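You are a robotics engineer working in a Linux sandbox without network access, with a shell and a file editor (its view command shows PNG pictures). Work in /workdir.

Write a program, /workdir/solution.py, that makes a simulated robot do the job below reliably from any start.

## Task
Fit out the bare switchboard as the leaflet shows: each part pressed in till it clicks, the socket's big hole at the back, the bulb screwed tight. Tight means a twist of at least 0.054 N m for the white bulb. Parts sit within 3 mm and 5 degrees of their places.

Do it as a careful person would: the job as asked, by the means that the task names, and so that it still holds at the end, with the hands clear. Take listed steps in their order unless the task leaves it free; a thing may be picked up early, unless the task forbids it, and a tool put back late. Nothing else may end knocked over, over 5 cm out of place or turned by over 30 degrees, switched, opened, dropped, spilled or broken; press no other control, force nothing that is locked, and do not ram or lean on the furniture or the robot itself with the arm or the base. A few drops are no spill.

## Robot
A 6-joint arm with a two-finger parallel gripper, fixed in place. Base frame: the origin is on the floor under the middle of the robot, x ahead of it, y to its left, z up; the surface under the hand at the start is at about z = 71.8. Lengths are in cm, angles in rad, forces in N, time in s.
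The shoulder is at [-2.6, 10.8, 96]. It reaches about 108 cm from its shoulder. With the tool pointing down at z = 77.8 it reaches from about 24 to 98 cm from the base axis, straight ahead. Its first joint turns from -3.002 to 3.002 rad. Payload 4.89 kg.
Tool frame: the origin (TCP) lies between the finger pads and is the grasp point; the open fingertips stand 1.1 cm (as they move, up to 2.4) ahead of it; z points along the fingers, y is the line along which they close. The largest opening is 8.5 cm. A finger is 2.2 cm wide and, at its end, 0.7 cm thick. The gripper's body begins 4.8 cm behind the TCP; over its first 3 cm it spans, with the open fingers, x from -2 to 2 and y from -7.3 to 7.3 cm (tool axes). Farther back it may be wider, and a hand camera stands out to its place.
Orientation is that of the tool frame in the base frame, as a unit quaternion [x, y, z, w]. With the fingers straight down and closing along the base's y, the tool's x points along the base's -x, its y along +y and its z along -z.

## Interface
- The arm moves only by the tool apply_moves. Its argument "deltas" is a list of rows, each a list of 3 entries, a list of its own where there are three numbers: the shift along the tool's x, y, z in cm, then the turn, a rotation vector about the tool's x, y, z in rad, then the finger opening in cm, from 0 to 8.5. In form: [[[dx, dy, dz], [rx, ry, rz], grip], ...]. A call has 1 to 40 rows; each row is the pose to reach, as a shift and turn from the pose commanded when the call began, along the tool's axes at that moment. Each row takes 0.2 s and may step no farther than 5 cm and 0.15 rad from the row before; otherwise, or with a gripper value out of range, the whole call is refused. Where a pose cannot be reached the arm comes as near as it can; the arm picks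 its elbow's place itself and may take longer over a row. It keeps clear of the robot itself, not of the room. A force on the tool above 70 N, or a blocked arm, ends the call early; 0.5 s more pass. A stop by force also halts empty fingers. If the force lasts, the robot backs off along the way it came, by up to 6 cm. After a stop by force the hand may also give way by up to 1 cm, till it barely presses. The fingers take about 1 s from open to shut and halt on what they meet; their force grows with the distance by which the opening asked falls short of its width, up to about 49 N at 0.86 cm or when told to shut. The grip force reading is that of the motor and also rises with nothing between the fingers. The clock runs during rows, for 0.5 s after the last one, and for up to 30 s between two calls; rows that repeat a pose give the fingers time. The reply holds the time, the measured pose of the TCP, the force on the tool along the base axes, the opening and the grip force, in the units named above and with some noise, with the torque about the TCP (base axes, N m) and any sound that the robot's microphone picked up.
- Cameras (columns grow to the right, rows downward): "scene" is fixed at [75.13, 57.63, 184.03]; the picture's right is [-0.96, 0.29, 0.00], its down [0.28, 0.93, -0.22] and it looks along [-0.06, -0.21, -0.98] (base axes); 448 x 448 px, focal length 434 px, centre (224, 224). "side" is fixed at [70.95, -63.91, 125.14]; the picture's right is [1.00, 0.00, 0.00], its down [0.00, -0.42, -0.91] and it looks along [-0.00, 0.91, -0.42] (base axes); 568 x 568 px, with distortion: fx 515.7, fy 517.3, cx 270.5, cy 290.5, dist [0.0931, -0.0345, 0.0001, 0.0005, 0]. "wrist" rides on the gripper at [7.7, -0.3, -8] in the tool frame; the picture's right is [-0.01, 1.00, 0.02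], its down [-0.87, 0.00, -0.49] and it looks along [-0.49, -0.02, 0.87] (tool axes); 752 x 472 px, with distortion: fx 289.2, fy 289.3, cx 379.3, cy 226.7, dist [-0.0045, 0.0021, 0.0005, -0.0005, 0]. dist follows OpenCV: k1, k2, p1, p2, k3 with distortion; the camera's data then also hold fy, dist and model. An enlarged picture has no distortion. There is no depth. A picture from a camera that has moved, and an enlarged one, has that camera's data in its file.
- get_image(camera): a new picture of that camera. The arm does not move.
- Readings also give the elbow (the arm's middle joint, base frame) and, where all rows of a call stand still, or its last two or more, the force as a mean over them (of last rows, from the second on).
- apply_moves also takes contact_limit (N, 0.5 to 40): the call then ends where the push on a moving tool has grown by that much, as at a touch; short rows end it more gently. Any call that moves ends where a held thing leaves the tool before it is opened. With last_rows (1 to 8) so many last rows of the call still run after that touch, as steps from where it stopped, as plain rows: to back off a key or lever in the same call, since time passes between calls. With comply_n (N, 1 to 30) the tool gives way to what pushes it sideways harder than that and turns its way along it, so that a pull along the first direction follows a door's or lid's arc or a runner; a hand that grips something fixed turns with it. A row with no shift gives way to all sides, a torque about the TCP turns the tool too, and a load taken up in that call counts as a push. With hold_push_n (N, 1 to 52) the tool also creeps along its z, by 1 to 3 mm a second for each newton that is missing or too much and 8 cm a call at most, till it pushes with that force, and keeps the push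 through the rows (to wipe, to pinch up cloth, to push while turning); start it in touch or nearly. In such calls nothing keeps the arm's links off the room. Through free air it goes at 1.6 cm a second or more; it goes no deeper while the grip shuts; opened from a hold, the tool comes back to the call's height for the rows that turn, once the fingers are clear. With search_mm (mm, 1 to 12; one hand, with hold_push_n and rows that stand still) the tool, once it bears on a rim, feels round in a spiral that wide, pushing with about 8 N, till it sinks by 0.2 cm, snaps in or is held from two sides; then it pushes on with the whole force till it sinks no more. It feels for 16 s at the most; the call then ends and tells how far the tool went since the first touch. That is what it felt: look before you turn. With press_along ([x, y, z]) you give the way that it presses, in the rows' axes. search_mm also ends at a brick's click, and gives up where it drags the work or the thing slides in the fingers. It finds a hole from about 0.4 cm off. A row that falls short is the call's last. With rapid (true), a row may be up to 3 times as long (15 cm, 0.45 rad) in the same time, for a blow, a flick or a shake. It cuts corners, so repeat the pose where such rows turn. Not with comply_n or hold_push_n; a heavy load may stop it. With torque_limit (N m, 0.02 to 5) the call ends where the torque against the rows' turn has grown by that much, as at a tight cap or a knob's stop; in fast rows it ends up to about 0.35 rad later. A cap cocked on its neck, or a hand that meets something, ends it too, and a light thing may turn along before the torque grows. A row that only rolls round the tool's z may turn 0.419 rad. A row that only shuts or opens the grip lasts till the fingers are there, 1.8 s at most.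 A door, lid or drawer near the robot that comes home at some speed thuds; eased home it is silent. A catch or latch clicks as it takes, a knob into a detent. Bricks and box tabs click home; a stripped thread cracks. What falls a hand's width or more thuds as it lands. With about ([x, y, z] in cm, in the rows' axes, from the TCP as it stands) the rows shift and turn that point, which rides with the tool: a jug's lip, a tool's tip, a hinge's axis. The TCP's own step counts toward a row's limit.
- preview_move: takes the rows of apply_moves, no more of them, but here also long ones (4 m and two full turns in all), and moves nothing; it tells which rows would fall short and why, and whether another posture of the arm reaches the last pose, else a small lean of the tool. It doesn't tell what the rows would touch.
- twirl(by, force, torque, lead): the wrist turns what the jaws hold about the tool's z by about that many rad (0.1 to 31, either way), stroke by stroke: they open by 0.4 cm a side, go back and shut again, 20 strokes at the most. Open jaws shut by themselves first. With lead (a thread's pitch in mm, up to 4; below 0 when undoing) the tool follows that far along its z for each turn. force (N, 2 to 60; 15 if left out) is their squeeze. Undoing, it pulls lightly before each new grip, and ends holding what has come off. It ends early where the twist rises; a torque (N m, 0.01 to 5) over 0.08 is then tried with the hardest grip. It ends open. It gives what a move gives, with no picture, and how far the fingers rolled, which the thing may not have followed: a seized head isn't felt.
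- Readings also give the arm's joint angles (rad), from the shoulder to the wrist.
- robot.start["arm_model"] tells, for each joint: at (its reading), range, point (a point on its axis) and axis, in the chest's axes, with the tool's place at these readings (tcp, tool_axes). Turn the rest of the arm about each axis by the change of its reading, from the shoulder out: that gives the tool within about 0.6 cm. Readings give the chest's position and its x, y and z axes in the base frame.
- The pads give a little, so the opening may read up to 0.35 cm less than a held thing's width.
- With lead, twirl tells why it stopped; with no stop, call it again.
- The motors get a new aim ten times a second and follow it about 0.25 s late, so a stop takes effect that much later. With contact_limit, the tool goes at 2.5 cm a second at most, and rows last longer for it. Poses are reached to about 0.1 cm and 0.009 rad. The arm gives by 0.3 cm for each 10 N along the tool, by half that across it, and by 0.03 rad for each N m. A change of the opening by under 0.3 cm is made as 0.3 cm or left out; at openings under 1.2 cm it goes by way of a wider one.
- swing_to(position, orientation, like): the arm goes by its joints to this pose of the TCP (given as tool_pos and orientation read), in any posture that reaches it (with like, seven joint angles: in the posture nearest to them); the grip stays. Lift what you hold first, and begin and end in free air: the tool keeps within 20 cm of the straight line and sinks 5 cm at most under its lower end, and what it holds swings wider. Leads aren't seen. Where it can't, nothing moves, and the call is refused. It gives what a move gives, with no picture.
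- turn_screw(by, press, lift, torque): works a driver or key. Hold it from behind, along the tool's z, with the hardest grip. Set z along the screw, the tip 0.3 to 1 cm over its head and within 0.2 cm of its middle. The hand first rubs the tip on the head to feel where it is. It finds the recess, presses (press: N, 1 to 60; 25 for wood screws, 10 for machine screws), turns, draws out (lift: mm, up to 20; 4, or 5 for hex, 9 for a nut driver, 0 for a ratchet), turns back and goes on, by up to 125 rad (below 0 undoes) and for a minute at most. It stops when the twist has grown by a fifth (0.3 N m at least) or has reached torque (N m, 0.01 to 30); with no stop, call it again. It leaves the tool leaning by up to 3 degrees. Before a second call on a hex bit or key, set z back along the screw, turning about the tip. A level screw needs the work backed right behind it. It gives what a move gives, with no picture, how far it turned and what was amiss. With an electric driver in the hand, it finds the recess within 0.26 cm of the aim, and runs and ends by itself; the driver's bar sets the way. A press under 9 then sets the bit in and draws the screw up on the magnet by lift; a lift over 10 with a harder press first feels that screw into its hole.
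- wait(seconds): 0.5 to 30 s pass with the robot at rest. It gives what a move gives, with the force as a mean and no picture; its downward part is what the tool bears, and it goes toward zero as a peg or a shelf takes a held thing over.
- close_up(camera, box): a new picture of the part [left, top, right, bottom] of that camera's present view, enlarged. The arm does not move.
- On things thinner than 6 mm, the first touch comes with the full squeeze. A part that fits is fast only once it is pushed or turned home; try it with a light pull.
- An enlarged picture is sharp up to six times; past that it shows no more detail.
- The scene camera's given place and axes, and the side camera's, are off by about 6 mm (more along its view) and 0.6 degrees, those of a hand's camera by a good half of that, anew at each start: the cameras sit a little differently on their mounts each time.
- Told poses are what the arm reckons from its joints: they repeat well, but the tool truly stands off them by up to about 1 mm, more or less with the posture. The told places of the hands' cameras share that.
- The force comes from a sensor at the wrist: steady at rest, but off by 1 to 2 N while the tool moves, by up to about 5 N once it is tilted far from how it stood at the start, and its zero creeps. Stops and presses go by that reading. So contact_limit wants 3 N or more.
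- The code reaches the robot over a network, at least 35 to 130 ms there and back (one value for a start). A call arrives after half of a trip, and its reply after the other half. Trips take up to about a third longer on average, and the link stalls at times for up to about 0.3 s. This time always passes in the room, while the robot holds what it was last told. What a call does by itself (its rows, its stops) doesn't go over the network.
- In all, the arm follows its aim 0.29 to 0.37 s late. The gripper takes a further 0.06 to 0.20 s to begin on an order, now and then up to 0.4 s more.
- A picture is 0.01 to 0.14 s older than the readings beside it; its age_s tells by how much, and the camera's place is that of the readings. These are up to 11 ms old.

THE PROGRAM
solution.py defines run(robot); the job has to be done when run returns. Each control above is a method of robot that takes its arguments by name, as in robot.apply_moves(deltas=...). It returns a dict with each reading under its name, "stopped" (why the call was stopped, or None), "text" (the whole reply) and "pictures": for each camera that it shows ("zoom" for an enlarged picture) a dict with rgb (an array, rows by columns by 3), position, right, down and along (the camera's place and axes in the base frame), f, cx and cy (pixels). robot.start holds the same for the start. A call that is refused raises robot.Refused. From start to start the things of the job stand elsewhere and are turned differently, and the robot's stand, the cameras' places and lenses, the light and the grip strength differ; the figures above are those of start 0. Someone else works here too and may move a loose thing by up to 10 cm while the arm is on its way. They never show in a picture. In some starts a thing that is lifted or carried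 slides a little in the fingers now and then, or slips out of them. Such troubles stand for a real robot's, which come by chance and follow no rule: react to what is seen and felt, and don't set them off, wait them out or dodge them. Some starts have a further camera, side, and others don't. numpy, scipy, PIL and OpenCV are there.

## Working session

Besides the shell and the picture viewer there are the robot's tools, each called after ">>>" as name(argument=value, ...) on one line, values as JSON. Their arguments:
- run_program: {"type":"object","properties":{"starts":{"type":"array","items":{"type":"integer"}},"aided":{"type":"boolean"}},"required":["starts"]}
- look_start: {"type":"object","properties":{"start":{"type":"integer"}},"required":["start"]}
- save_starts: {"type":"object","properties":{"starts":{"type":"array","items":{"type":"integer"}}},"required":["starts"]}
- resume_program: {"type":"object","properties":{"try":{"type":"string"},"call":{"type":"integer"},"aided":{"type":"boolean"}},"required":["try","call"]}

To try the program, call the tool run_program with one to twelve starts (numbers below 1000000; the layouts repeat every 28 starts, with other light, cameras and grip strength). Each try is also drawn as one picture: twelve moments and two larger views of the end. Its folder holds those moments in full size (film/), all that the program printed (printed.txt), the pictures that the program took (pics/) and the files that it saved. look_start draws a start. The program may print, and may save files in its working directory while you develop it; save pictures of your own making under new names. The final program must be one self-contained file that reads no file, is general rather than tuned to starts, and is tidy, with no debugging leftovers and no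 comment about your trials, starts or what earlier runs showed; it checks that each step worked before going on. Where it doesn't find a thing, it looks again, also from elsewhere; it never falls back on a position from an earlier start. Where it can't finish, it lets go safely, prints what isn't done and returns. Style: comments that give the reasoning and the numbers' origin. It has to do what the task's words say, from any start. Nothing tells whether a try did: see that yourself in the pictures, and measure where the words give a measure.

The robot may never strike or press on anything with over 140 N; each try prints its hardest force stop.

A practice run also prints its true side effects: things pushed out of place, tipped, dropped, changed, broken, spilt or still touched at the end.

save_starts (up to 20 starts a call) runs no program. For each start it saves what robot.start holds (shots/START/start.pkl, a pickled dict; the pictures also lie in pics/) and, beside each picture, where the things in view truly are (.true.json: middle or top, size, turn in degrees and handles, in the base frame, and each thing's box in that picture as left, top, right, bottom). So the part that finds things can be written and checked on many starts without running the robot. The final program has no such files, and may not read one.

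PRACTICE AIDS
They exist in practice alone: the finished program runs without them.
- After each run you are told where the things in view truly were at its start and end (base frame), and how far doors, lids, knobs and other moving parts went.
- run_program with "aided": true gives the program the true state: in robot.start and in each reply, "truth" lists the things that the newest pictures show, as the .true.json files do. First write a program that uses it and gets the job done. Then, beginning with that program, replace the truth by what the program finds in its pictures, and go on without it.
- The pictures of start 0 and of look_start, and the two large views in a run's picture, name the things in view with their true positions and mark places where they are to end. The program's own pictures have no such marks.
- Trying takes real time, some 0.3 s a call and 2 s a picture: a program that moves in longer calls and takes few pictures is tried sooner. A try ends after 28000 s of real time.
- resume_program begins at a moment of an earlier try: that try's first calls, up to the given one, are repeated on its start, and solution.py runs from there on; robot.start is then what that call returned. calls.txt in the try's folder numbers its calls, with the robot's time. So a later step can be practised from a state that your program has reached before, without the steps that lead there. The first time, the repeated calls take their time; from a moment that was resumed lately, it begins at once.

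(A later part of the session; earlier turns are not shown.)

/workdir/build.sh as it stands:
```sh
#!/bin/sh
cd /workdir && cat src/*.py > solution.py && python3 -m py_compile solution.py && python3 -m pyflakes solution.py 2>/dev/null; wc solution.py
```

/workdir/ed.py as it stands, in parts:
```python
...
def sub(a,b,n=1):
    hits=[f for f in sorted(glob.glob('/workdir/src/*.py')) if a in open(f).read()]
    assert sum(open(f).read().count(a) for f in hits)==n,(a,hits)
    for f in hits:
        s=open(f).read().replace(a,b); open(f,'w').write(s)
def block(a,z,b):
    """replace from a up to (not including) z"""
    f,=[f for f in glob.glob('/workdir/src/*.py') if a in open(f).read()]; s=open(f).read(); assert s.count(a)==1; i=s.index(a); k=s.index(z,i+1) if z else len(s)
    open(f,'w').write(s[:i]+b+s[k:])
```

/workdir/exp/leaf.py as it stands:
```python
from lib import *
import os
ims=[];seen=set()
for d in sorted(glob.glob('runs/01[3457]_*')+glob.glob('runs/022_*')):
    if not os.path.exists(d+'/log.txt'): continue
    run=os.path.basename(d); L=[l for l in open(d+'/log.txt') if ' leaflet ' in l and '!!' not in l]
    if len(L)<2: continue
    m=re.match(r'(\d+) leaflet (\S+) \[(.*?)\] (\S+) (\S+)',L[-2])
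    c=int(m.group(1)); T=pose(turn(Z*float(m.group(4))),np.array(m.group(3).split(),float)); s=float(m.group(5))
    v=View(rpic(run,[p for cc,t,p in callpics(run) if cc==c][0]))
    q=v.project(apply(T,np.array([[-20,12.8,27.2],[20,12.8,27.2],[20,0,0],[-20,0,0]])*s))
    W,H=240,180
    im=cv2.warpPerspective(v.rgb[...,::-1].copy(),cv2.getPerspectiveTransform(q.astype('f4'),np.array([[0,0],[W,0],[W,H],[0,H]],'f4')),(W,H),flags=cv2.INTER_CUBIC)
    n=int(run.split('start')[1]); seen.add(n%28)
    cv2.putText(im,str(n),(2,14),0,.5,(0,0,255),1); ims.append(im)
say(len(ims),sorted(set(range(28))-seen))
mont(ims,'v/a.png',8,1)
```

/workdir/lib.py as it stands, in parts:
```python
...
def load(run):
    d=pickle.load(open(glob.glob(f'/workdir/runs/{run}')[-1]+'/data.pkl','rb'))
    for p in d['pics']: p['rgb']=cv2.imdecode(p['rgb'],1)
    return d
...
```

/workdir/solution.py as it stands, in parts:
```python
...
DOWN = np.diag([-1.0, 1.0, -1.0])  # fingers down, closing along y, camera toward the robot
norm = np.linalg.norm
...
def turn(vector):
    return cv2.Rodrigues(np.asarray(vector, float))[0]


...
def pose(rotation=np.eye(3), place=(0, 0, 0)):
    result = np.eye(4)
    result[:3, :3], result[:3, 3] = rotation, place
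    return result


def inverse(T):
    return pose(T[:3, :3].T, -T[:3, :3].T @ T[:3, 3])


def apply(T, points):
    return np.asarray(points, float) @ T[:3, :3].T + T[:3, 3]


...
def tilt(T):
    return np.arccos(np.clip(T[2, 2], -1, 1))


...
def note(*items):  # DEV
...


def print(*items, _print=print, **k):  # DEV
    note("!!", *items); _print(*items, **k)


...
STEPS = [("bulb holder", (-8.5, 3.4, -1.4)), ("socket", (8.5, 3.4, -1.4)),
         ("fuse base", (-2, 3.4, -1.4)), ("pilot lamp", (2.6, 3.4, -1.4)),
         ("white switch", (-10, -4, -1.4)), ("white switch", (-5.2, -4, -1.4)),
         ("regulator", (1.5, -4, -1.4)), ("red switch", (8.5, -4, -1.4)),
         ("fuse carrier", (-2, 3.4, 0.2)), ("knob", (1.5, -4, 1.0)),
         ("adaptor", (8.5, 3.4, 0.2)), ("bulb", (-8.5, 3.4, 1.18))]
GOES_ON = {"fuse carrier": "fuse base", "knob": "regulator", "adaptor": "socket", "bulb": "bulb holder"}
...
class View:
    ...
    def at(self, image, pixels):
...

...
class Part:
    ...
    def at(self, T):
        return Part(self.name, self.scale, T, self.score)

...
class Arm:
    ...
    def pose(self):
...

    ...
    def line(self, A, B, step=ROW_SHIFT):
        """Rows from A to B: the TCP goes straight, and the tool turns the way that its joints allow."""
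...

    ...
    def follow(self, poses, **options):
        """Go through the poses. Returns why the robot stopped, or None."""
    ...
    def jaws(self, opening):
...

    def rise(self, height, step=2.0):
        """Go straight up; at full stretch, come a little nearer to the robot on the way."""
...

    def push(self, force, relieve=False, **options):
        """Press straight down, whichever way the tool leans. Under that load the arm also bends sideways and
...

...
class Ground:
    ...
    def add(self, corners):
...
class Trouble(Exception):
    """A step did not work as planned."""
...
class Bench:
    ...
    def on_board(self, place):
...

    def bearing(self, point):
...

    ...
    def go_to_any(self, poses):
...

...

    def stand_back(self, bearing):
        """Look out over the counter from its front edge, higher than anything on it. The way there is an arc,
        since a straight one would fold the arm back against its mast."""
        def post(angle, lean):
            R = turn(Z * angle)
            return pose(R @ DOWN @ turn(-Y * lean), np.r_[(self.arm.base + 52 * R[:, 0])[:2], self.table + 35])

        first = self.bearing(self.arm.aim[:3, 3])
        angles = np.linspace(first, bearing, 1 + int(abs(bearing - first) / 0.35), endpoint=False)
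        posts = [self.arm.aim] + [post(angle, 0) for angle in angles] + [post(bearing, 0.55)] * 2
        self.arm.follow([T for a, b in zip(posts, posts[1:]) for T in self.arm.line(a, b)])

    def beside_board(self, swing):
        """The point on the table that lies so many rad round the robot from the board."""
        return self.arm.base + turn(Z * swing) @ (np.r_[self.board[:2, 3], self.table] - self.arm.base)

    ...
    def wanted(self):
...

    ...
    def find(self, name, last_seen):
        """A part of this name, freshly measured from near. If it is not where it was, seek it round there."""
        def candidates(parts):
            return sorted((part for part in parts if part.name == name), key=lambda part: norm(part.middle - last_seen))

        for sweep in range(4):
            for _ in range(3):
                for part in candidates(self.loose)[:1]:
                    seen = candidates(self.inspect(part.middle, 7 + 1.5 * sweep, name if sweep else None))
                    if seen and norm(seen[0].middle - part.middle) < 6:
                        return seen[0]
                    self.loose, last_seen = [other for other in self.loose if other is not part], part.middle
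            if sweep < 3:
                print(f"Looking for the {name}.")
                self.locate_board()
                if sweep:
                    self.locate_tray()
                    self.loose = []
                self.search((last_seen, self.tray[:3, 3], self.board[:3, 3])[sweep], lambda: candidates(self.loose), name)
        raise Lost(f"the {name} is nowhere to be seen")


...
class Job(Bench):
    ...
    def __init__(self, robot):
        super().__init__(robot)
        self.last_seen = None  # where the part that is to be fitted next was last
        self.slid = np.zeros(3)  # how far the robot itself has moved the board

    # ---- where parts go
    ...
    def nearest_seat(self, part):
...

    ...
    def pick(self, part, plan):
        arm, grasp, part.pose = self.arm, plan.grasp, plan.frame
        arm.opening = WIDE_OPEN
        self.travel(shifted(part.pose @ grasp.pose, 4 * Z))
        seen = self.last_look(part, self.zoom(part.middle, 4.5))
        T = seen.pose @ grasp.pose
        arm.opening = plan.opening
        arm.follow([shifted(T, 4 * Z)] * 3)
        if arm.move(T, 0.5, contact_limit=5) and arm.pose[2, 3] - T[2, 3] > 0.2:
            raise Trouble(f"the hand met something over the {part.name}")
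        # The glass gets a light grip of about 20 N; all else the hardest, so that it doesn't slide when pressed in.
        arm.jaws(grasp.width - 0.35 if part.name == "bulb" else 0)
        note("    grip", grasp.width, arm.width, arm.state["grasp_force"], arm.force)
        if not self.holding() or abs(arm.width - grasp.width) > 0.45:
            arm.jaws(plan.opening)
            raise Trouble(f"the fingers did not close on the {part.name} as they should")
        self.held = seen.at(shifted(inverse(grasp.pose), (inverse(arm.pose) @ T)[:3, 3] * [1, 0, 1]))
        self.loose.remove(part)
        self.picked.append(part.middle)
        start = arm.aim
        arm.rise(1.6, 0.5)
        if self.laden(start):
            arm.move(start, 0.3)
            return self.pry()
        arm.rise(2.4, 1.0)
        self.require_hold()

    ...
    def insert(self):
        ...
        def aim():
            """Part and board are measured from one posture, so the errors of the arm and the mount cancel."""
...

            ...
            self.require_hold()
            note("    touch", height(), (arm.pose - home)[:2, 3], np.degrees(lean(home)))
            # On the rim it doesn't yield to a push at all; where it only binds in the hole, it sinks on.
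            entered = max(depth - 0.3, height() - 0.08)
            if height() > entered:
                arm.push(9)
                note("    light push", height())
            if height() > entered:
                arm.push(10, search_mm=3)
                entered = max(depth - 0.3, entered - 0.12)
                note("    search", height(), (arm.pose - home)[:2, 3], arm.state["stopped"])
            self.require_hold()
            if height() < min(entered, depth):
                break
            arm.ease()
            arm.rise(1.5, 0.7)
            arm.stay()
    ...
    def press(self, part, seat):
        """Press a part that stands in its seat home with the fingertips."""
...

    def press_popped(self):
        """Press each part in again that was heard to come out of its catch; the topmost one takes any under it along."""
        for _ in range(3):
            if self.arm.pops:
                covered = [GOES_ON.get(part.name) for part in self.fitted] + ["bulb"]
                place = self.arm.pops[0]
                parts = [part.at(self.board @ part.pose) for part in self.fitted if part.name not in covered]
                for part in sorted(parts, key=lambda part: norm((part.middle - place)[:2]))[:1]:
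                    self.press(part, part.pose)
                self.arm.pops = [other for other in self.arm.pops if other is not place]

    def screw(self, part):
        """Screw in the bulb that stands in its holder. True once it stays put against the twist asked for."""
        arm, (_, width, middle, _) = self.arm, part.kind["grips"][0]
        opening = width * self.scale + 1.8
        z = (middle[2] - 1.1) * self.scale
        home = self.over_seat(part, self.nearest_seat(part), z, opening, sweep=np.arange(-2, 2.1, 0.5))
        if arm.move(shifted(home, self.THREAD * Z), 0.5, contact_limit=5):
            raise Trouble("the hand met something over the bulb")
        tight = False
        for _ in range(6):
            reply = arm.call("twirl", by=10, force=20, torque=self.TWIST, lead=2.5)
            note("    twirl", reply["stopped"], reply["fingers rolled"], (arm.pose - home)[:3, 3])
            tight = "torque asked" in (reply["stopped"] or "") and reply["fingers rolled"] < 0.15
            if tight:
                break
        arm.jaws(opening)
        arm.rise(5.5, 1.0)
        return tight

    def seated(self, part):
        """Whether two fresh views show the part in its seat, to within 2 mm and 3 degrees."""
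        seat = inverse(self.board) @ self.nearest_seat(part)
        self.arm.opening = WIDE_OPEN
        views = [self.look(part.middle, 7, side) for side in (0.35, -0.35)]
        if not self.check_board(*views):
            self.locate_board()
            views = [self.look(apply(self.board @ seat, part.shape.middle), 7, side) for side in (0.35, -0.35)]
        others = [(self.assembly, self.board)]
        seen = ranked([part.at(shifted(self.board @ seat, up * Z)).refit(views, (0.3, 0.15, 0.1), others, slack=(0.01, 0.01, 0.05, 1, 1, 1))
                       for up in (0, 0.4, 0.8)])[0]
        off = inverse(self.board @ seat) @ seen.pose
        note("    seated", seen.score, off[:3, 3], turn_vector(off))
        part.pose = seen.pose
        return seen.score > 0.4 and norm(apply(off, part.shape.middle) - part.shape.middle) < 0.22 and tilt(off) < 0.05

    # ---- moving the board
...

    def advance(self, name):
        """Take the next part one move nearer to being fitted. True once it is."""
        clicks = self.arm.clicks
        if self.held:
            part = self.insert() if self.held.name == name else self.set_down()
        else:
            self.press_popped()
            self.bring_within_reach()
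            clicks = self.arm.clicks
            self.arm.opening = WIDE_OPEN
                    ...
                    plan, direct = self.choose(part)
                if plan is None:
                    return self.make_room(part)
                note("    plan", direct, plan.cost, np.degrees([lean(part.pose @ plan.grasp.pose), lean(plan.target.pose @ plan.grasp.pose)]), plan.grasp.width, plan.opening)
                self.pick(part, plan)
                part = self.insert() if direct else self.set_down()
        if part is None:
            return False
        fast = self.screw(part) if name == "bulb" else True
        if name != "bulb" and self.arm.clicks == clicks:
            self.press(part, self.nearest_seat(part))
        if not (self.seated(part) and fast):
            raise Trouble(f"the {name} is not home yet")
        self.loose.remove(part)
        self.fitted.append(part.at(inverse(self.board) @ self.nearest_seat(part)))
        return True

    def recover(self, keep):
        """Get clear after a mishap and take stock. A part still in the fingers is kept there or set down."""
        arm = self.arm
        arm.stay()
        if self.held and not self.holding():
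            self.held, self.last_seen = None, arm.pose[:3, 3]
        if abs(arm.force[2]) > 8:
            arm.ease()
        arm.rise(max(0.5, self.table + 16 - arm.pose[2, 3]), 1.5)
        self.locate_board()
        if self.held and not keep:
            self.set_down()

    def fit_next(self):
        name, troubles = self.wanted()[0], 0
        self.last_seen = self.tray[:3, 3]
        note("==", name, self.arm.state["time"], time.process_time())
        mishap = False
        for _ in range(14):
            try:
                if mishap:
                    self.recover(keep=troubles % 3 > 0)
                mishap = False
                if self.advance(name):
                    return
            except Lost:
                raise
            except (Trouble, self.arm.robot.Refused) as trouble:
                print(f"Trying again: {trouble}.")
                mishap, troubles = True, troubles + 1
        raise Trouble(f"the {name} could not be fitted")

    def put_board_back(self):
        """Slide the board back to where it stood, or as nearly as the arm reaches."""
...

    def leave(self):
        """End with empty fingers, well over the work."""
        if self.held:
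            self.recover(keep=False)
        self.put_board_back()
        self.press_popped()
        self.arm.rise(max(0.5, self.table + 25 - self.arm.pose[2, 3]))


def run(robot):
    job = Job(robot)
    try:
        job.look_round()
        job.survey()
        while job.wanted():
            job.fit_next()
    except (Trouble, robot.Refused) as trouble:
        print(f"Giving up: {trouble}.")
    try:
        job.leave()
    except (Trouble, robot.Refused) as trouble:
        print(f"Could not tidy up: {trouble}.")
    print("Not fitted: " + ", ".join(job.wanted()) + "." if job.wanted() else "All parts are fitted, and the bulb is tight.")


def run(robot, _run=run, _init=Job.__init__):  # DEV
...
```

```bash
cd /workdir && cat src/32_find.py src/34_spot.py; cat ed.py audit.py
```

```text
# ------------------------------------------------------------------ finding the large things

LEVEL = (0.003, 0.003, 0.2, 2, 2, 0.1)  # slack for a thing that stands flat on the table
ON_TABLE = (0.0005, 0.0005, 0.2, 2, 2, 0.01)  # the same, once the table's height has been felt
UPRIGHT = (0.0001, 0.0001, 0.3, 2, 2, 2)  # and for one that stands straight at any height


def find_outlines(view, outlines, middle, radius, scales, yaws, cell=0.35):
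    """The likeliest (pose, scale) of a wooden thing's outlines, level at the height of middle and within radius
    of it. The picture is redrawn as if seen from straight above, where each turn and size is one correlation."""
    half = int((norm(outlines[0][:, :2], axis=1).max() + 1.5) * max(scales) / cell) + 2
    steps = np.arange(-int(radius / cell) - half, int(radius / cell) + half + 1) * cell
    ground = np.dstack([*np.meshgrid(steps, steps), np.zeros((len(steps),) * 2)]) + middle
    pixels = view.project(ground).astype(np.float32)
    blur = 1 if view.density(middle) * cell < 3 else 2
    above = cv2.remap(view.tone(blur), pixels[..., 0], pixels[..., 1], cv2.INTER_LINEAR, borderMode=cv2.BORDER_REPLICATE)
    shown = cv2.erode(view.shows(pixels).astype(np.uint8), None)
    warmth = above[..., 0] / above[..., 2]  # wood is redder than the grey counter, whatever the colour cast
    wood = np.clip((warmth - np.percentile(warmth, 30)) / 0.12, 0, 1) * shown
    features = np.dstack([line_map(above, shown, 1.1), wood]).astype(np.float32)
    points, ways, _ = map(np.array, zip(*[piece for outline in outlines for piece in along_outline(outline, cell)]))
    rim, rim_ways, _ = map(np.array, zip(*along_outline(outlines[0], cell)))
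    found = []
    for scale, yaw in itertools.product(scales, yaws):
        R = turn(Z * yaw)
        pattern = np.zeros((2 * half + 1, 2 * half + 1, 3), np.float32)
        for places, channels, values in ((points, slice(2), doubled(ways @ R[:2].T)),
                                         (rim + 1.2 * np.cross(Z, rim_ways), 2, 1), (rim - 1.2 * np.cross(Z, rim_ways), 2, -0.5)):
            column, row = np.rint(places @ R[:2].T * scale / cell).astype(int).T + half
            np.add.at(pattern, (row, column, channels), values)
        _, score, _, (column, row) = cv2.minMaxLoc(cv2.matchTemplate(features, pattern, cv2.TM_CCORR))
        found.append((score, pose(R, ground[row + half, column + half]), scale))
    return [item[1:] for item in sorted(found, key=lambda item: -item[0])[:8]]


@functools.lru_cache(None)
def board_shape(scale, count=0):
    """The board with so many of its parts fitted."""
    solids, marks = list(BOARD_SOLIDS), list(BOARD_MARKS)
    for name, seat in STEPS[:count]:
        kind = KINDS[name]
        solids += [(colour, corners + seat) for colour, corners in kind["solids"] if corners[:, 2].max() > kind["depth"] + 0.05]
        marks += [(colour, outline + seat) for colour, outline in kind["marks"]]
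    return Shape(solids, marks, scale, 0.5)


def fit_board(views, T, shape, reaches, slack=(0.004, 0.004, 0.2, 2, 2, 2)):
    """The board's (share of edges seen, pose) near a guess. The share is over 0.75 where it is, under 0.45 elsewhere."""
    pixel = 1 / views[0].density(T[:3, 3])
    T = fit_pose(shape, T, views, [max(reach, 1.5 * pixel) for reach in reaches], slack=slack)
    return edge_share(shape, T, views, max(0.08, 0.6 * pixel), least=12, inner=0.2), T


def find_board(view, middle, radius, scales, count=0):
    """The board's (share of edges seen, pose, scale), with so many parts fitted."""
    fits, outlines = [], [oblong(26, 16, 0)] + BOARD_HOLES[count:]
    for guess, scale in find_outlines(view, outlines, middle, radius, scales, np.radians(range(0, 360, 4))):
        for half_turn in (0, np.pi):
            T = guess @ pose(turn(Z * half_turn))
            fits.append((*fit_board([view], T, board_shape(scale, count), (1, 0.6, 0.4, 0.15)), scale))
    return max(fits, key=lambda item: item[0])


def find_tray(view, middle, radius, scale):
    """The tray's (share of edges seen, pose); middle lies on the table."""
    shape, fits = Shape(TRAY_SOLIDS, (), scale, 0.7), []
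    for T, _ in find_outlines(view, TRAY_OUTLINES, middle + Z, radius, [scale], np.radians(range(0, 360, 3))):
        for half_turn in (0, np.pi):
            guess = shifted(T, -Z) @ pose(turn(Z * half_turn))
            guess = fit_pose(shape, guess, [view], (1, 0.6, 0.4, 0.3), slack=LEVEL)
            fits.append((edge_share(shape, guess, [view], 0.15, least=150), guess))
    return max(fits, key=lambda item: item[0])


def find_leaflet(views, middle, radius):
    """The leaflet's (share of edges seen, pose, scale), facing the robot; middle lies on the table."""
    places = grid(*[np.arange(-radius, radius, 1.4)] * 2, [0]) + middle
    corners = LEAFLET_CARD[[0, 2, 6, 4]]
    points, ways, _ = map(np.array, zip(*along_outline(corners, 4)))
    inner = points + 0.12 * (corners.mean(0) - points)
    papers = [cv2.blur(((v.rgb.min(2) > 0.7 * v.rgb.max(2)) & (v.rgb.max(2) > 1.2 * np.median(v.rgb))).astype(np.float32), (7, 7))
              for v in views]
    found = []
    for scale, yaw in itertools.product((0.93, 0.97, 1.02, 1.06), heading(middle) - np.pi / 2 + np.radians(np.arange(-60, 70, 5))):
        R, score = turn(Z * yaw), 0
        for view, paper in zip(views, papers):
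            rim = places[:, None] + scale * points @ R.T
            pixels = view.project(rim)
            lines = view.at(view.lines(0.7 * view.density(middle)), pixels)
            agree = (lines * doubled(view.project(rim + ways @ R.T) - pixels)).sum(2)
            pale = view.at(paper, view.project(places[:, None] + scale * inner @ R.T))
            score = score + ((agree + 0.5 * pale - 0.3) * view.shows(pixels)).mean(1)
        found.append((score.max(), pose(R, places[score.argmax()]), scale))
    fits = []
    for (_, T, rough), change in itertools.product(sorted(found, key=lambda item: -item[0])[:4], np.linspace(-0.04, 0.04, 5)):
        scale = rough + change
        card = Shape([("white", LEAFLET_CARD)], (), scale, 1.0)
        T = fit_pose(card, T, views, (2.5, 1.5, 0.8, 0.5), slack=LEVEL)
        fits.append((edge_share(card, T, views, 0.25, least=100), T, scale))
    return max(fits, key=lambda item: item[0])


# ------------------------------------------------------------------ telling the parts


@functools.lru_cache(None)
def part_shape(name, scale, spacing=0.3):
    return Shape(KINDS[name]["solids"], KINDS[name]["marks"], scale, spacing)


class Part:
    def __init__(self, name, scale, T, score=0.0):
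        self.name, self.scale, self.pose, self.score = name, scale, T, score
        self.kind, self.shape = KINDS[name], part_shape(name, scale)

    @property
    def middle(self):
        return apply(self.pose, self.shape.middle)

    def at(self, T):
        return Part(self.name, self.scale, T, self.score)

    def distance(self, points):
        return self.shape.distance(apply(inverse(self.pose), np.atleast_2d(points)))

    def likeness(self, views, others=()):
        """From 0 to 1, how well the views show the part just so, by its outlines and by its colours."""
        shape, edges, colours = self.shape, np.zeros(2), np.zeros(2)
        for view in views:
            tolerance = max(0.07, 1.4 / view.density(self.middle))
            seen = Edges(shape, self.pose, view, 2.5 * tolerance, others)
            # Edges within one colour, and those of dark plastic in its own shadow, often don't show.
            weight = seen.length * np.where(seen.bounds, 1, 0.2) * np.where(seen.colour == "dark", 0.4, 1)
            edges += seen.support(tolerance) @ weight, weight.sum()
            index = shape.patches_seen(apply(inverse(self.pose), view.eye))
            points = apply(self.pose, shape.patch[index])
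            pixels = view.project(points)
            shown = view.shows(pixels) & ~hidden(points, view.eye, others)
            near = pixels[:, None] + circle(2, 0, n=4)[:, :2]  # colours mix at borders
            right = view.at(view.colours, near).any(1)[np.arange(len(index)), shape.patch_hue[index]]
            colours += (right & shown).sum(), shown.sum()
        self.dev = (edges[0] / max(edges[1], 1e-6), colours[0] / max(colours[1], 1))  # DEV
        return edges[0] / max(edges[1], 1.2 * shape.radius * len(views)) * min(1, 1.04 * colours[0] / max(colours[1], 1)) ** 1.5

    def refit(self, views, reaches, others=(), **options):
        part = self.at(fit_pose(self.shape, self.pose, views, reaches, others, **options))
        part.score = part.likeness(views, others)
        return part


def ranked(parts):
    return sorted(parts, key=lambda part: -part.score)


def obstacles(parts):
    return [(part.shape, part.pose) for part in parts]


class Spotter:
    """Finds the parts in a pair of views. support is the Ground that they may lie on, sockets are the places
    where they may stand sunk into it, and others are the (shape, pose) of what may hide them."""

    # Colour, size in cm and least strength of the blobs; a red switch is to be told before its white rim.
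    BLOBS = (("red", 0.8, 0.2), ("orange", 0.7, 0.15), ("blue", 1, 0.3), ("bright", 1.1, 0.22), ("dark", 0.9, 0.14))

    def __init__(self, views, support, sockets, others, scale):
        self.views, self.support, self.sockets, self.others, self.scale = views, support, sockets, others, scale

    def shows(self, point, margin):
        return all(view.shows(view.project(point + circle(margin, 0, n=8))).all() for view in self.views)

    def blobs(self, middle, radius, cell=0.25):
        """(colour, place) of each blob of a part's size that both views show within radius of middle."""
        steps = np.arange(-radius - 3, radius + 3, cell)
        places = np.dstack([*np.meshgrid(steps, steps), np.zeros((len(steps),) * 2)]) + middle
        places[..., 2] = self.support.level(places) + 1.8

        def smooth(layers, spread):
            return cv2.GaussianBlur(np.mean(layers, 0, dtype=np.float32), (0, 0), spread / cell)

        hues = np.array([view.at(view.colours, view.project(places)) for view in self.views])
        shade = [-2 * np.log(view.at(view.tone(), view.project(places)).max(2)) for view in self.views]
        shade = np.maximum(shade, min(np.percentile(shade, 25), -np.log(90)))  # white parts count as no brighter than wood
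        for colour, spread, least in self.BLOBS:
            if colour == "dark":  # the knob is only a little darker than the counter round it
                strength = smooth(shade, spread) - smooth(shade, 2.5)
            else:
                strength = smooth(hues[..., HUES.index(colour)], spread)
            peaks = (strength == cv2.dilate(strength, np.ones((11, 11)))) & (strength > least)
            for place in places[peaks][np.argsort(-strength[peaks])]:
                if norm((place - middle)[:2]) < radius and self.shows(place, 1.8):
                    yield colour, place

    def possible(self, part):
        """1 for a part that rests on its support; less if it floats or is sunk into it."""
        corners = apply(part.pose, part.shape.corners)
        levels = self.support.level(corners[:, None] + circle(0.35, 0, n=4))
        sunk, floating = (levels.min(1) - corners[:, 2]).max(), (corners[:, 2] - levels.max(1)).min()
        foot = part.kind["depth"] * self.scale * (tilt(part.pose) < 0.7)  # it may be in a hole, or hang over an edge
        plugged = foot and norm((self.sockets - part.pose[:3, 3])[:, :2], axis=1).min() < 0.8 + 4 * tilt(part.pose)
        return (np.interp(sunk, (0.3, 0.7), (1, 1 if plugged else 0.85)) * np.interp(sunk - foot, (0.3, 0.7), (1, 0.7))
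                * np.interp(floating, (0.3, 0.8), (1, 0.85)))

    def refine(self, guesses, reaches=(0.5, 0.35, 0.25, 0.15, 0.1)):
        parts = [guess.refit(self.views, reaches, self.others) for guess in ranked(guesses)[:8]]
        for part in parts[:]:
            if 0.005 < tilt(part.pose) < 0.3 and part.score > 0.45:  # most parts stand quite straight
                straight = turned(part.pose, turn_vector(turn_onto(part.pose[:3, 2], Z)), part.middle)
                parts.append(part.at(straight).refit(self.views, (0.25, 0.15, 0.1), self.others, slack=UPRIGHT))
        for part in parts:
            part.score *= self.possible(part) * (1 if tilt(part.pose) < 0.005 else 0.95)
        return parts

    def place(self, name, turns, middle, reach=1.8):
        """The two likeliest of these orientations, each at its best place near middle and on any level there."""
        shape = part_shape(name, self.scale, 0.55)
        levels = list(np.unique(self.support.level(middle + grid((-2, 0, 2), (-2, 0, 2), [0])).round(1)))[:4]
        if norm((self.sockets - middle)[:, :2], axis=1).min() < 3:
            levels.append(levels[-1] - KINDS[name]["depth"] * self.scale)
        shifts = grid(*[np.arange(-reach, reach + 0.01, 0.3)] * 2, np.subtract(levels, levels[0]))
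        found = []
        for R in turns:
            T = pose(R, np.r_[(middle - R @ shape.middle)[:2], levels[0] - (shape.corners @ R[2]).min()])
            score = np.mean([self.rough_likeness(shape, T, shifts, view) for view in self.views], 0)
            found.append(Part(name, self.scale, shifted(T, shifts[score.argmax()]), score.max()))
        return ranked(found)[:2]

    @staticmethod
    def rough_likeness(shape, T, shifts, view):
        eye, centre = apply(inverse(T), view.eye), apply(T, shape.middle)
        moved = (view.project(centre + shifts) - view.project(centre))[:, None]
        index, bounds = shape.edges_seen(eye)
        index = index[bounds]
        pixels = view.project(apply(T, shape.point[index]))
        ways = view.project(apply(T, shape.point[index] + shape.tangent[index] * shape.length[index, None])) - pixels
        weight = norm(ways, axis=1) / max(1, norm(ways, axis=1).sum())
        lines = view.at(view.lines(0.17 * view.density(centre)), pixels + moved)
        index = shape.patches_seen(eye)
        hues = view.at(view.colours, view.project(apply(T, shape.patch[index])) + moved)
        return (lines.reshape(len(shifts), -1) @ (doubled(ways) * weight[:, None]).ravel()
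                + 0.7 * hues[:, np.arange(len(index)), shape.patch_hue[index]].sum(1) / max(1, len(index)))

    def lying(self, name, up, middle):
        folds = KINDS[name]["folds"] if abs(up[2]) == 1 else 1
        yaws = np.arange(0, 2 * np.pi / folds - 0.01, np.radians(12)) if folds else [0]
        return self.place(name, [turn(Z * yaw) @ turn_onto(unit(up), Z) for yaw in yaws], middle)

    def identify(self, names, middle, lost):
        """The part that best explains a blob. The usual ways of lying are tried first, then leaning and tumbled ones,
        and for a lost part every way."""
        fits = ranked(self.refine([guess for name in names for up in KINDS[name]["rests"] for guess in self.lying(name, up, middle)]))
        if fits[0].score < SURE:
            leans = [turn(lean * way) for lean in (0.25, 0.5) for way in circle(1, 0, n=8)]
            fits = ranked(fits + self.refine([guess for fit in fits[:4] for guess in self.place(
                fit.name, [R @ fit.pose[:3, :3] for R in leans], fit.middle, 0.9)]))
        if fits[0].score < SURE:
            fits = ranked(fits + self.refine([guess for name in names for up in TUMBLED[KINDS[name]["folds"]]
                                              for guess in self.lying(name, up, middle)]))
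        if fits[0].score < SURE and lost in names:
            ups = ([np.sin(a) * X + np.cos(a) * Z for a in np.radians(range(15, 180, 15))] if KINDS[lost]["folds"] == 0
                   else rounded(np.zeros((1, 3)), 1))
            fits = ranked(fits + self.refine([guess for up in ups for guess in self.lying(lost, up, middle)]))
        best = fits[0]
        twins = [best.at(best.pose @ pose(turn(Z * angle))) for angle in np.radians(best.kind.get("twins", ()))]
        return ranked([best] + self.refine(twins))[0]

    def parts(self, names, middle, radius, expected, known=(), lost=None):
        """The parts of these names within radius of middle, and the places of bright things that are none.
        Expected parts are only checked, known ones left alone.
        A lost part may show any of its sides, so it is sought in blobs of all colours."""
        found = [part for guess in expected for part in ranked(self.refine([guess], (0.3, 0.15, 0.1)))[:1] if part.score > SURE]
        self.others, strange = self.others + obstacles(found), []
        for colour, place in self.blobs(middle, radius):
            likely = [name for name in names if colour in KINDS[name]["blob"] or name == lost]
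            if any(part.distance(place + np.outer((-2.2, -1, 0, 1, 3), Z)).min() < 0.3 for part in [*found, *known]):
                continue
            part = self.identify(likely, place, lost) if likely else None
            if part and part.score > LIKELY and not any(other.distance(part.middle) < 0 for other in found):
                found.append(part)
                self.others += obstacles([part])
            elif colour != "dark":
                strange.append(place)
        return found, [place for place in strange if all(part.distance(place) > 1 for part in [*found, *known])]


import glob
def sub(a,b,n=1):
    hits=[f for f in sorted(glob.glob('/workdir/src/*.py')) if a in open(f).read()]
    assert sum(open(f).read().count(a) for f in hits)==n,(a,hits)
    for f in hits:
        s=open(f).read().replace(a,b); open(f,'w').write(s)
def block(a,z,b):
    """replace from a up to (not including) z"""
    f,=[f for f in glob.glob('/workdir/src/*.py') if a in open(f).read()]; s=open(f).read(); assert s.count(a)==1; i=s.index(a); k=s.index(z,i+1) if z else len(s)
    open(f,'w').write(s[:i]+b+s[k:])
import glob,re,sys,numpy as np
for r in sorted(glob.glob(f'/workdir/runs/{sys.argv[1]}_*'),key=lambda r:int(r.split('start')[1])):
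    L=open(r+'/log.txt').read().splitlines(); parts=[]; other=[]
    for l in L:
        if ' == ' in l: parts.append(dict(n=' '.join(l.split()[2:-2]),snap=0,F=0,off=None,search=0,sc=0))
        if not parts: continue
        p=parts[-1]
        if 'heard' in l:
            p['snap']+='snap' in l
            if l.split()[2:-1]!=['snap']: other.append(l.split()[0]+':'+' '.join(l.split()[2:-1]))
        m=re.search(r'  push (\d+)',l)
        if m: p['F']=int(m.group(1))
        p['search']+=' search ' in l
        m=re.search(r'seated (\S+) \[(.*?)\] \[(.*?)\]',l)
        if m: p['off']=np.array(m.group(2).split(),float); p['sc']=float(m.group(1))
    tw=[re.search(r'(\S+) \[',l).group(1)+('T' if 'torque asked' in l else '?') for l in L if 'twirl' in l]
    offs=[p['off'] for p in parts if p['off'] is not None]
    print(r.split('/')[-1],'snaps',''.join(str(p['snap']) for p in parts),'F',max([0]+[p['F'] for p in parts]),'search',''.join(str(p['search']) for p in parts),'off',np.abs(offs).max(0) if offs else '','minsc',min([1]+[p['sc'] for p in parts]),'twirl',tw,other,'cpu',L[-1].split()[-1])
```

```bash
cd /workdir && . ./env.sh && cat env.sh && PYTHONPATH=$PYTHONPATH:/workdir python3 exp/leaf.py
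```

```text
export OMP_NUM_THREADS=1 OPENBLAS_NUM_THREADS=1 PYTHONPATH=$PYTHONPATH:/workdir
cd /workdir
55 []
```

View /workdir/v/a.png

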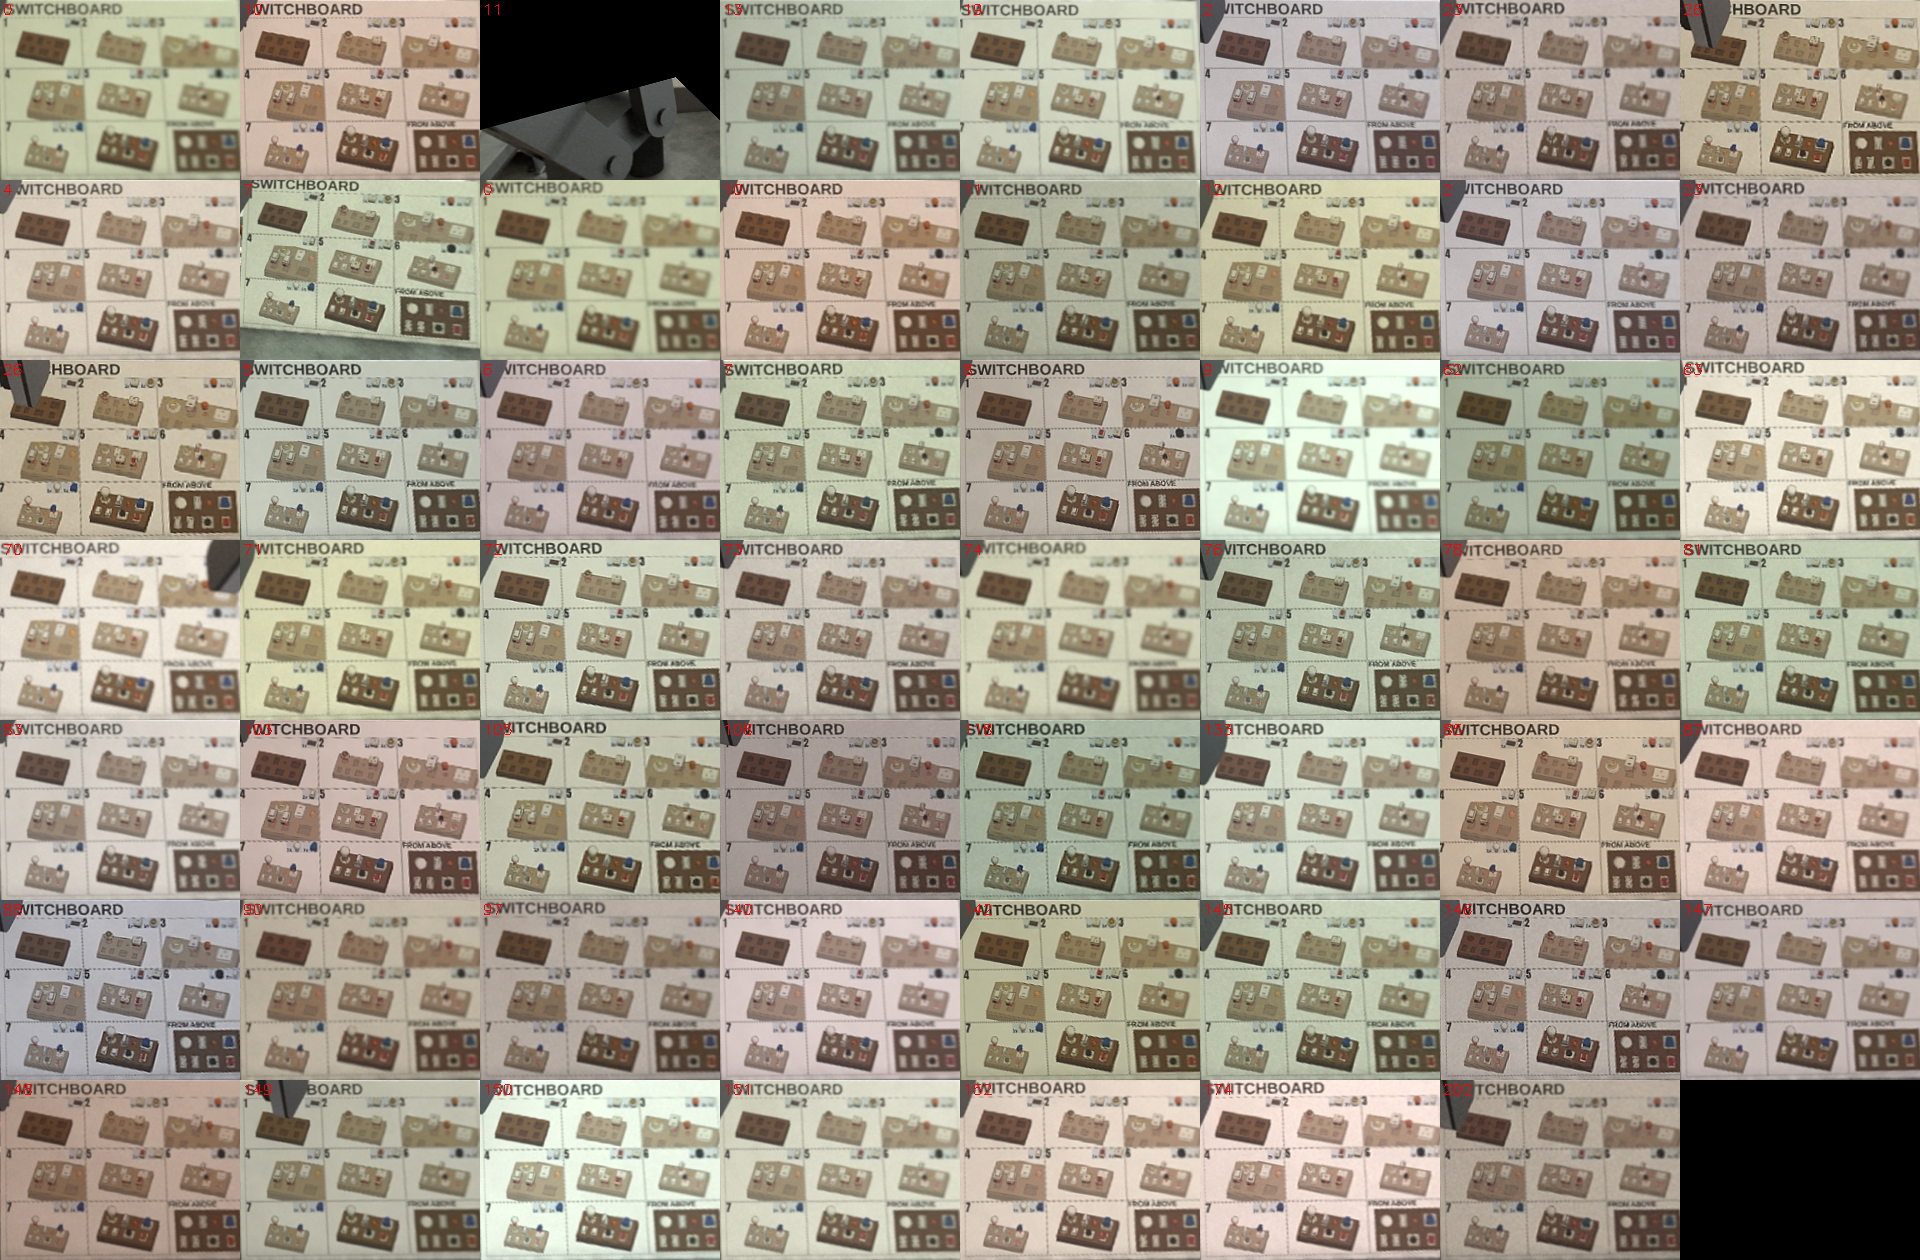

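```bash
cd /workdir && . ./env.sh && python3 - <<'E'
import pickle
for s in (0,6,13):
    d=pickle.load(open(f'shots/{s}/start.pkl','rb')); print(list(d)); print(repr(d.get('text'))[:300])
E
python3 - <<'E'
from ed import *
sub('''        # The glass gets a light grip of about 20 N; all else the hardest, so that it doesn't slide when pressed in.
        arm.jaws(grasp.width - 0.35 if part.name == "bulb" else 0)
''','''        # The glass gets a light grip of about 25 N: 2 mm more than the pads can give. All else gets the hardest,
        # so that it doesn't slide when pressed in.
        arm.jaws(grasp.width - 0.55 if part.name == "bulb" else 0)
''')
sub('''        for _ in range(3):
            home = aim()
''','''        for spiral in (3, 4, 6):  # mm
            home = aim()
''')
sub("arm.push(10, search_mm=3)","arm.push(10, search_mm=spiral)")
sub('''        self.slid = np.zeros(3)  # how far the robot itself has moved the board
''','''        self.fast = False  # whether that part was heard to click in or, if it is the bulb, felt to be tight
        self.doubts = set()  # the STEPS whose parts look seated without that proof
        self.slid = np.zeros(3)  # how far the robot itself has moved the board
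''')
sub('''        self.loose.remove(part)
        self.picked.append(part.middle)
''','''        self.fast = False
        self.loose.remove(part)
        self.picked.append(part.middle)
''')
block('''    def press_popped(self):''','''    def screw(''','''    def press_popped(self):
        """Press each part in again that was heard to come out of its catch; the topmost one takes any under it along."""
        covered = [GOES_ON.get(part.name) for part in self.fitted] + ["bulb"]
        steps = [i for i, part in enumerate(self.fitted) if part.name not in covered]
        for _ in range(3):
            if self.arm.pops:
                place, clicks = self.arm.pops[0], self.arm.clicks
                for i in sorted(steps, key=lambda i: norm((self.on_board(STEPS[i][1]) - place)[:2]))[:1]:
                    part = self.fitted[i].at(self.board @ self.fitted[i].pose)
                    self.press(part, part.pose)
                    self.doubts = self.doubts - {i} if self.arm.clicks > clicks else self.doubts | {i}
                self.arm.pops = [other for other in self.arm.pops if other is not place]

''')
sub('''        """Whether two fresh views show the part in its seat, to within 2 mm and 3 degrees."""
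''','''        """Whether two fresh views show the part in its seat, to within 2 mm and 3 degrees. A part that is fast
        can't be short of its seat, so there the views, which may err by 3 mm in height, get twice the leeway."""
''')
sub('''        return seen.score > 0.4 and norm(apply(off, part.shape.middle) - part.shape.middle) < 0.22 and tilt(off) < 0.05
''','''        misfit = max(norm(apply(off, part.shape.middle) - part.shape.middle) / 0.22, tilt(off) / 0.05)
        return seen.score > 0.3 and misfit < (2 if self.fast else 1)
''')
block('''        fast = self.screw(part) if name == "bulb" else True''','''    def recover(''','''        self.make_fast(part, clicks)
        self.loose.remove(part)
        self.fitted.append(part.at(inverse(self.board) @ self.nearest_seat(part)))
        return True

''')
sub('''    def advance(self, name):
''','''    def make_fast(self, part, clicks):
        """Finish and check a part that stands in its seat; clicks is their count from before it was put there.
        One that looks seated but gave no proof of being fast is tried a second time."""
        step = len(self.fitted)
        if part.name == "bulb":
            self.fast = self.screw(part)
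        else:
            if self.arm.clicks == clicks:
                self.press(part, self.nearest_seat(part))
            self.fast = (self.fast or self.arm.clicks > clicks) and not self.arm.pops
        if not self.seated(part):
            raise Trouble(f"the {part.name} is not home yet")
        if self.fast:
            self.doubts.discard(step)
        elif step not in self.doubts:
            self.doubts.add(step)
            raise Trouble(f"the {part.name} may not be fast yet")

    def advance(self, name):
''')
sub('''        self.last_seen = self.tray[:3, 3]
        note("==", name''','''        self.last_seen, self.fast = self.tray[:3, 3], False
        note("==", name''')
block('''    def leave(self):''','''def run(robot):''','''    def leave(self):
        """End with empty fingers, drawn back from the work."""
        if self.held:
            self.recover(keep=False)
        self.put_board_back()
        self.press_popped()
        self.arm.rise(max(0.5, self.table + 25 - self.arm.pose[2, 3]))
        if self.fitted:
            self.go_to_any([self.post(self.bearing(self.arm.pose[:3, 3]))])

    def undone(self):
        return ([f"the {name} is not fitted" for name in self.wanted()]
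                + [f"the {STEPS[i][0]} may not be fast" for i in sorted(self.doubts) if i < len(self.fitted)]
                + ["a part has come out of its catch"] * bool(self.arm.pops))


''')
sub('''    print("Not fitted: " + ", ".join(job.wanted()) + "." if job.wanted() else "All parts are fitted, and the bulb is tight.")''',
'''    print(f"Not done: {'; '.join(job.undone())}." if job.undone() else "Each part has clicked in, and the bulb is tight.")''')
block('''    def stand_back(self, bearing):''','''    def beside_board''','''    def post(self, bearing, lean=0.0):
        """A tool pose over the counter's front edge, higher than anything on it."""
        R = turn(Z * bearing)
        return pose(R @ DOWN @ turn(-Y * lean), np.r_[(self.arm.base + 52 * R[:, 0])[:2], self.table + 35])

    def stand_back(self, bearing):
        """Look out over the counter from a post. The way there is an arc, since a straight one would fold
        the arm back against its mast."""
        first = self.bearing(self.arm.aim[:3, 3])
        angles = np.linspace(first, bearing, 1 + int(abs(bearing - first) / 0.35), endpoint=False)
        posts = [self.arm.aim] + [self.post(angle) for angle in angles] + [self.post(bearing, 0.55)] * 2
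        self.arm.follow([T for a, b in zip(posts, posts[1:]) for T in self.arm.line(a, b)])

''')
E
./build.sh; grep -n "note(\|# DEV" src/[1-7]*.py | cut -c1-110; awk 'length>125{c++} END{print c}' solution.py; awk 'length>120{c++} END{print c}' solution.py
```

```text
['stopped', 'text', 'time', 'tool_pos', 'orientation', 'contact_force', 'ft_torque', 'grip_width', 'grasp_force', 'joint angles', 'elbow', 'chest position', 'chest axes', 'pictures', 'arm_model']
'time: 0.0\ntool_pos: [41.39, 45.0, 103.46]\norientation: [0.001, 1.0, 0.0, 0.0]\ncontact_force: [0.0, 0.0, 0.0]\nft_torque: [0.0, 0.0, 0.0]\ngrip_width: 8.51\ngrasp_force: 0.0\njoint angles: [0.668, 0.185, 0.0, 1.648, 1.833, 1.571, 0.668]\nelbow: [11.71, 5.39, 137.8]\nchest position: [-0.01, 0.0, 9
['stopped', 'text', 'time', 'tool_pos', 'orientation', 'contact_force', 'ft_torque', 'grip_width', 'grasp_force', 'joint angles', 'elbow', 'chest position', 'chest axes', 'pictures', 'arm_model']
'time: 0.0\ntool_pos: [17.29, 41.66, 99.65]\norientation: [0.0, 1.0, -0.001, -0.001]\ncontact_force: [0.0, 0.0, 0.0]\nft_torque: [0.0, 0.0, 0.0]\ngrip_width: 8.52\ngrasp_force: 0.0\njoint angles: [0.99, -0.127, 0.0, 2.072, 1.943, 1.571, 0.991]\nelbow: [2.4, -4.09, 138.19]\nchest position: [-0.0, -0.
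['stopped', 'text', 'time', 'tool_pos', 'orientation', 'contact_force', 'ft_torque', 'grip_width', 'grasp_force', 'joint angles', 'elbow', 'chest position', 'chest axes', 'pictures', 'arm_model']
'time: 0.0\ntool_pos: [43.76, -0.77, 101.99]\norientation: [0.0, 1.0, 0.0, 0.0]\ncontact_force: [0.0, 0.0, 0.0]\nft_torque: [0.0, 0.0, 0.0]\ngrip_width: 8.52\ngrasp_force: 0.0\njoint angles: [-0.382, -0.298, 0.0, 2.138, 1.841, 1.571, -0.382]\nelbow: [-5.29, 5.29, 136.6]\nchest position: [-0.01, -0.0
  2208  14776 119142 solution.py
src/30_vision.py:77:        self.dev = rgb  # DEV
src/34_spot.py:40:        self.dev = (edges[0] / max(edges[1], 1e-6), colours[0] / max(colours[1], 1))  # DEV
src/40_arm.py:92:        if sounds: note("   ", sounds, self.state["time"])  # DEV
src/50_bench.py:169:        note("leaflet", share, T[:3, 3], heading(T[:, 0]), scale)
src/50_bench.py:181:        note("board", share, board[:3, 3], scale)
src/50_bench.py:213:        note("calibration", x, np.array(agreed))
src/50_bench.py:221:        note("touch", error)
src/50_bench.py:251:                note("tray", share, tray[:3, 3], heading(tray[:, 0]))
src/50_bench.py:261:        note("    board", share, (seen - self.board)[:3, 3])
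src/50_bench.py:279:            note("    board sought", share, seen[:3, 3])
src/50_bench.py:308:        note("    seen", [(p.name, round(float(p.score), 2), round(np.degrees(tilt(p.pose)
src/70_job.py:77:        note("    last look", seen.score, seen.middle - part.middle)
src/70_job.py:95:        note("    grip", grasp.width, arm.width, arm.state["grasp_force"], arm.force)
src/70_job.py:118:        note("    weight", self.arm.force @ up)
src/70_job.py:141:        note("    pried", lean(arm.pose), arm.force, arm.width, arm.state["stopped"])
src/70_job.py:171:        first = best.score  # DEV
src/70_job.py:181:        note("    held", first, best.score, best.middle - held.middle, np.degrees(turn_vecto
src/70_job.py:211:        note("    set down", (inverse(target.pose) @ self.arm.pose @ self.held.pose)[:3, 3],
src/70_job.py:221:            note("    push", force, height(), self.arm.force, self.arm.state["stopped"])
src/70_job.py:254:            note("    touch", height(), (arm.pose - home)[:2, 3], np.degrees(lean(home)))
src/70_job.py:259:                note("    light push", height())
src/70_job.py:263:                note("    search", height(), (arm.pose - home)[:2, 3], arm.state["stopped"])
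src/70_job.py:310:        note("    pressed", arm.opening, arm.width)
src/70_job.py:341:            note("    twirl", reply["stopped"], reply["fingers rolled"], (arm.pose - home)[:
src/70_job.py:362:        note("    seated", seen.score, off[:3, 3], turn_vector(off))
src/70_job.py:394:        note("    slid", way, arm.pose[:3, 3] - start, arm.force, arm.state["stopped"])
src/70_job.py:497:                note("    plan", direct, plan.cost, np.degrees([lean(part.pose @ plan.grasp.
src/70_job.py:523:        note("==", name, self.arm.state["time"], time.process_time())
37
64
```

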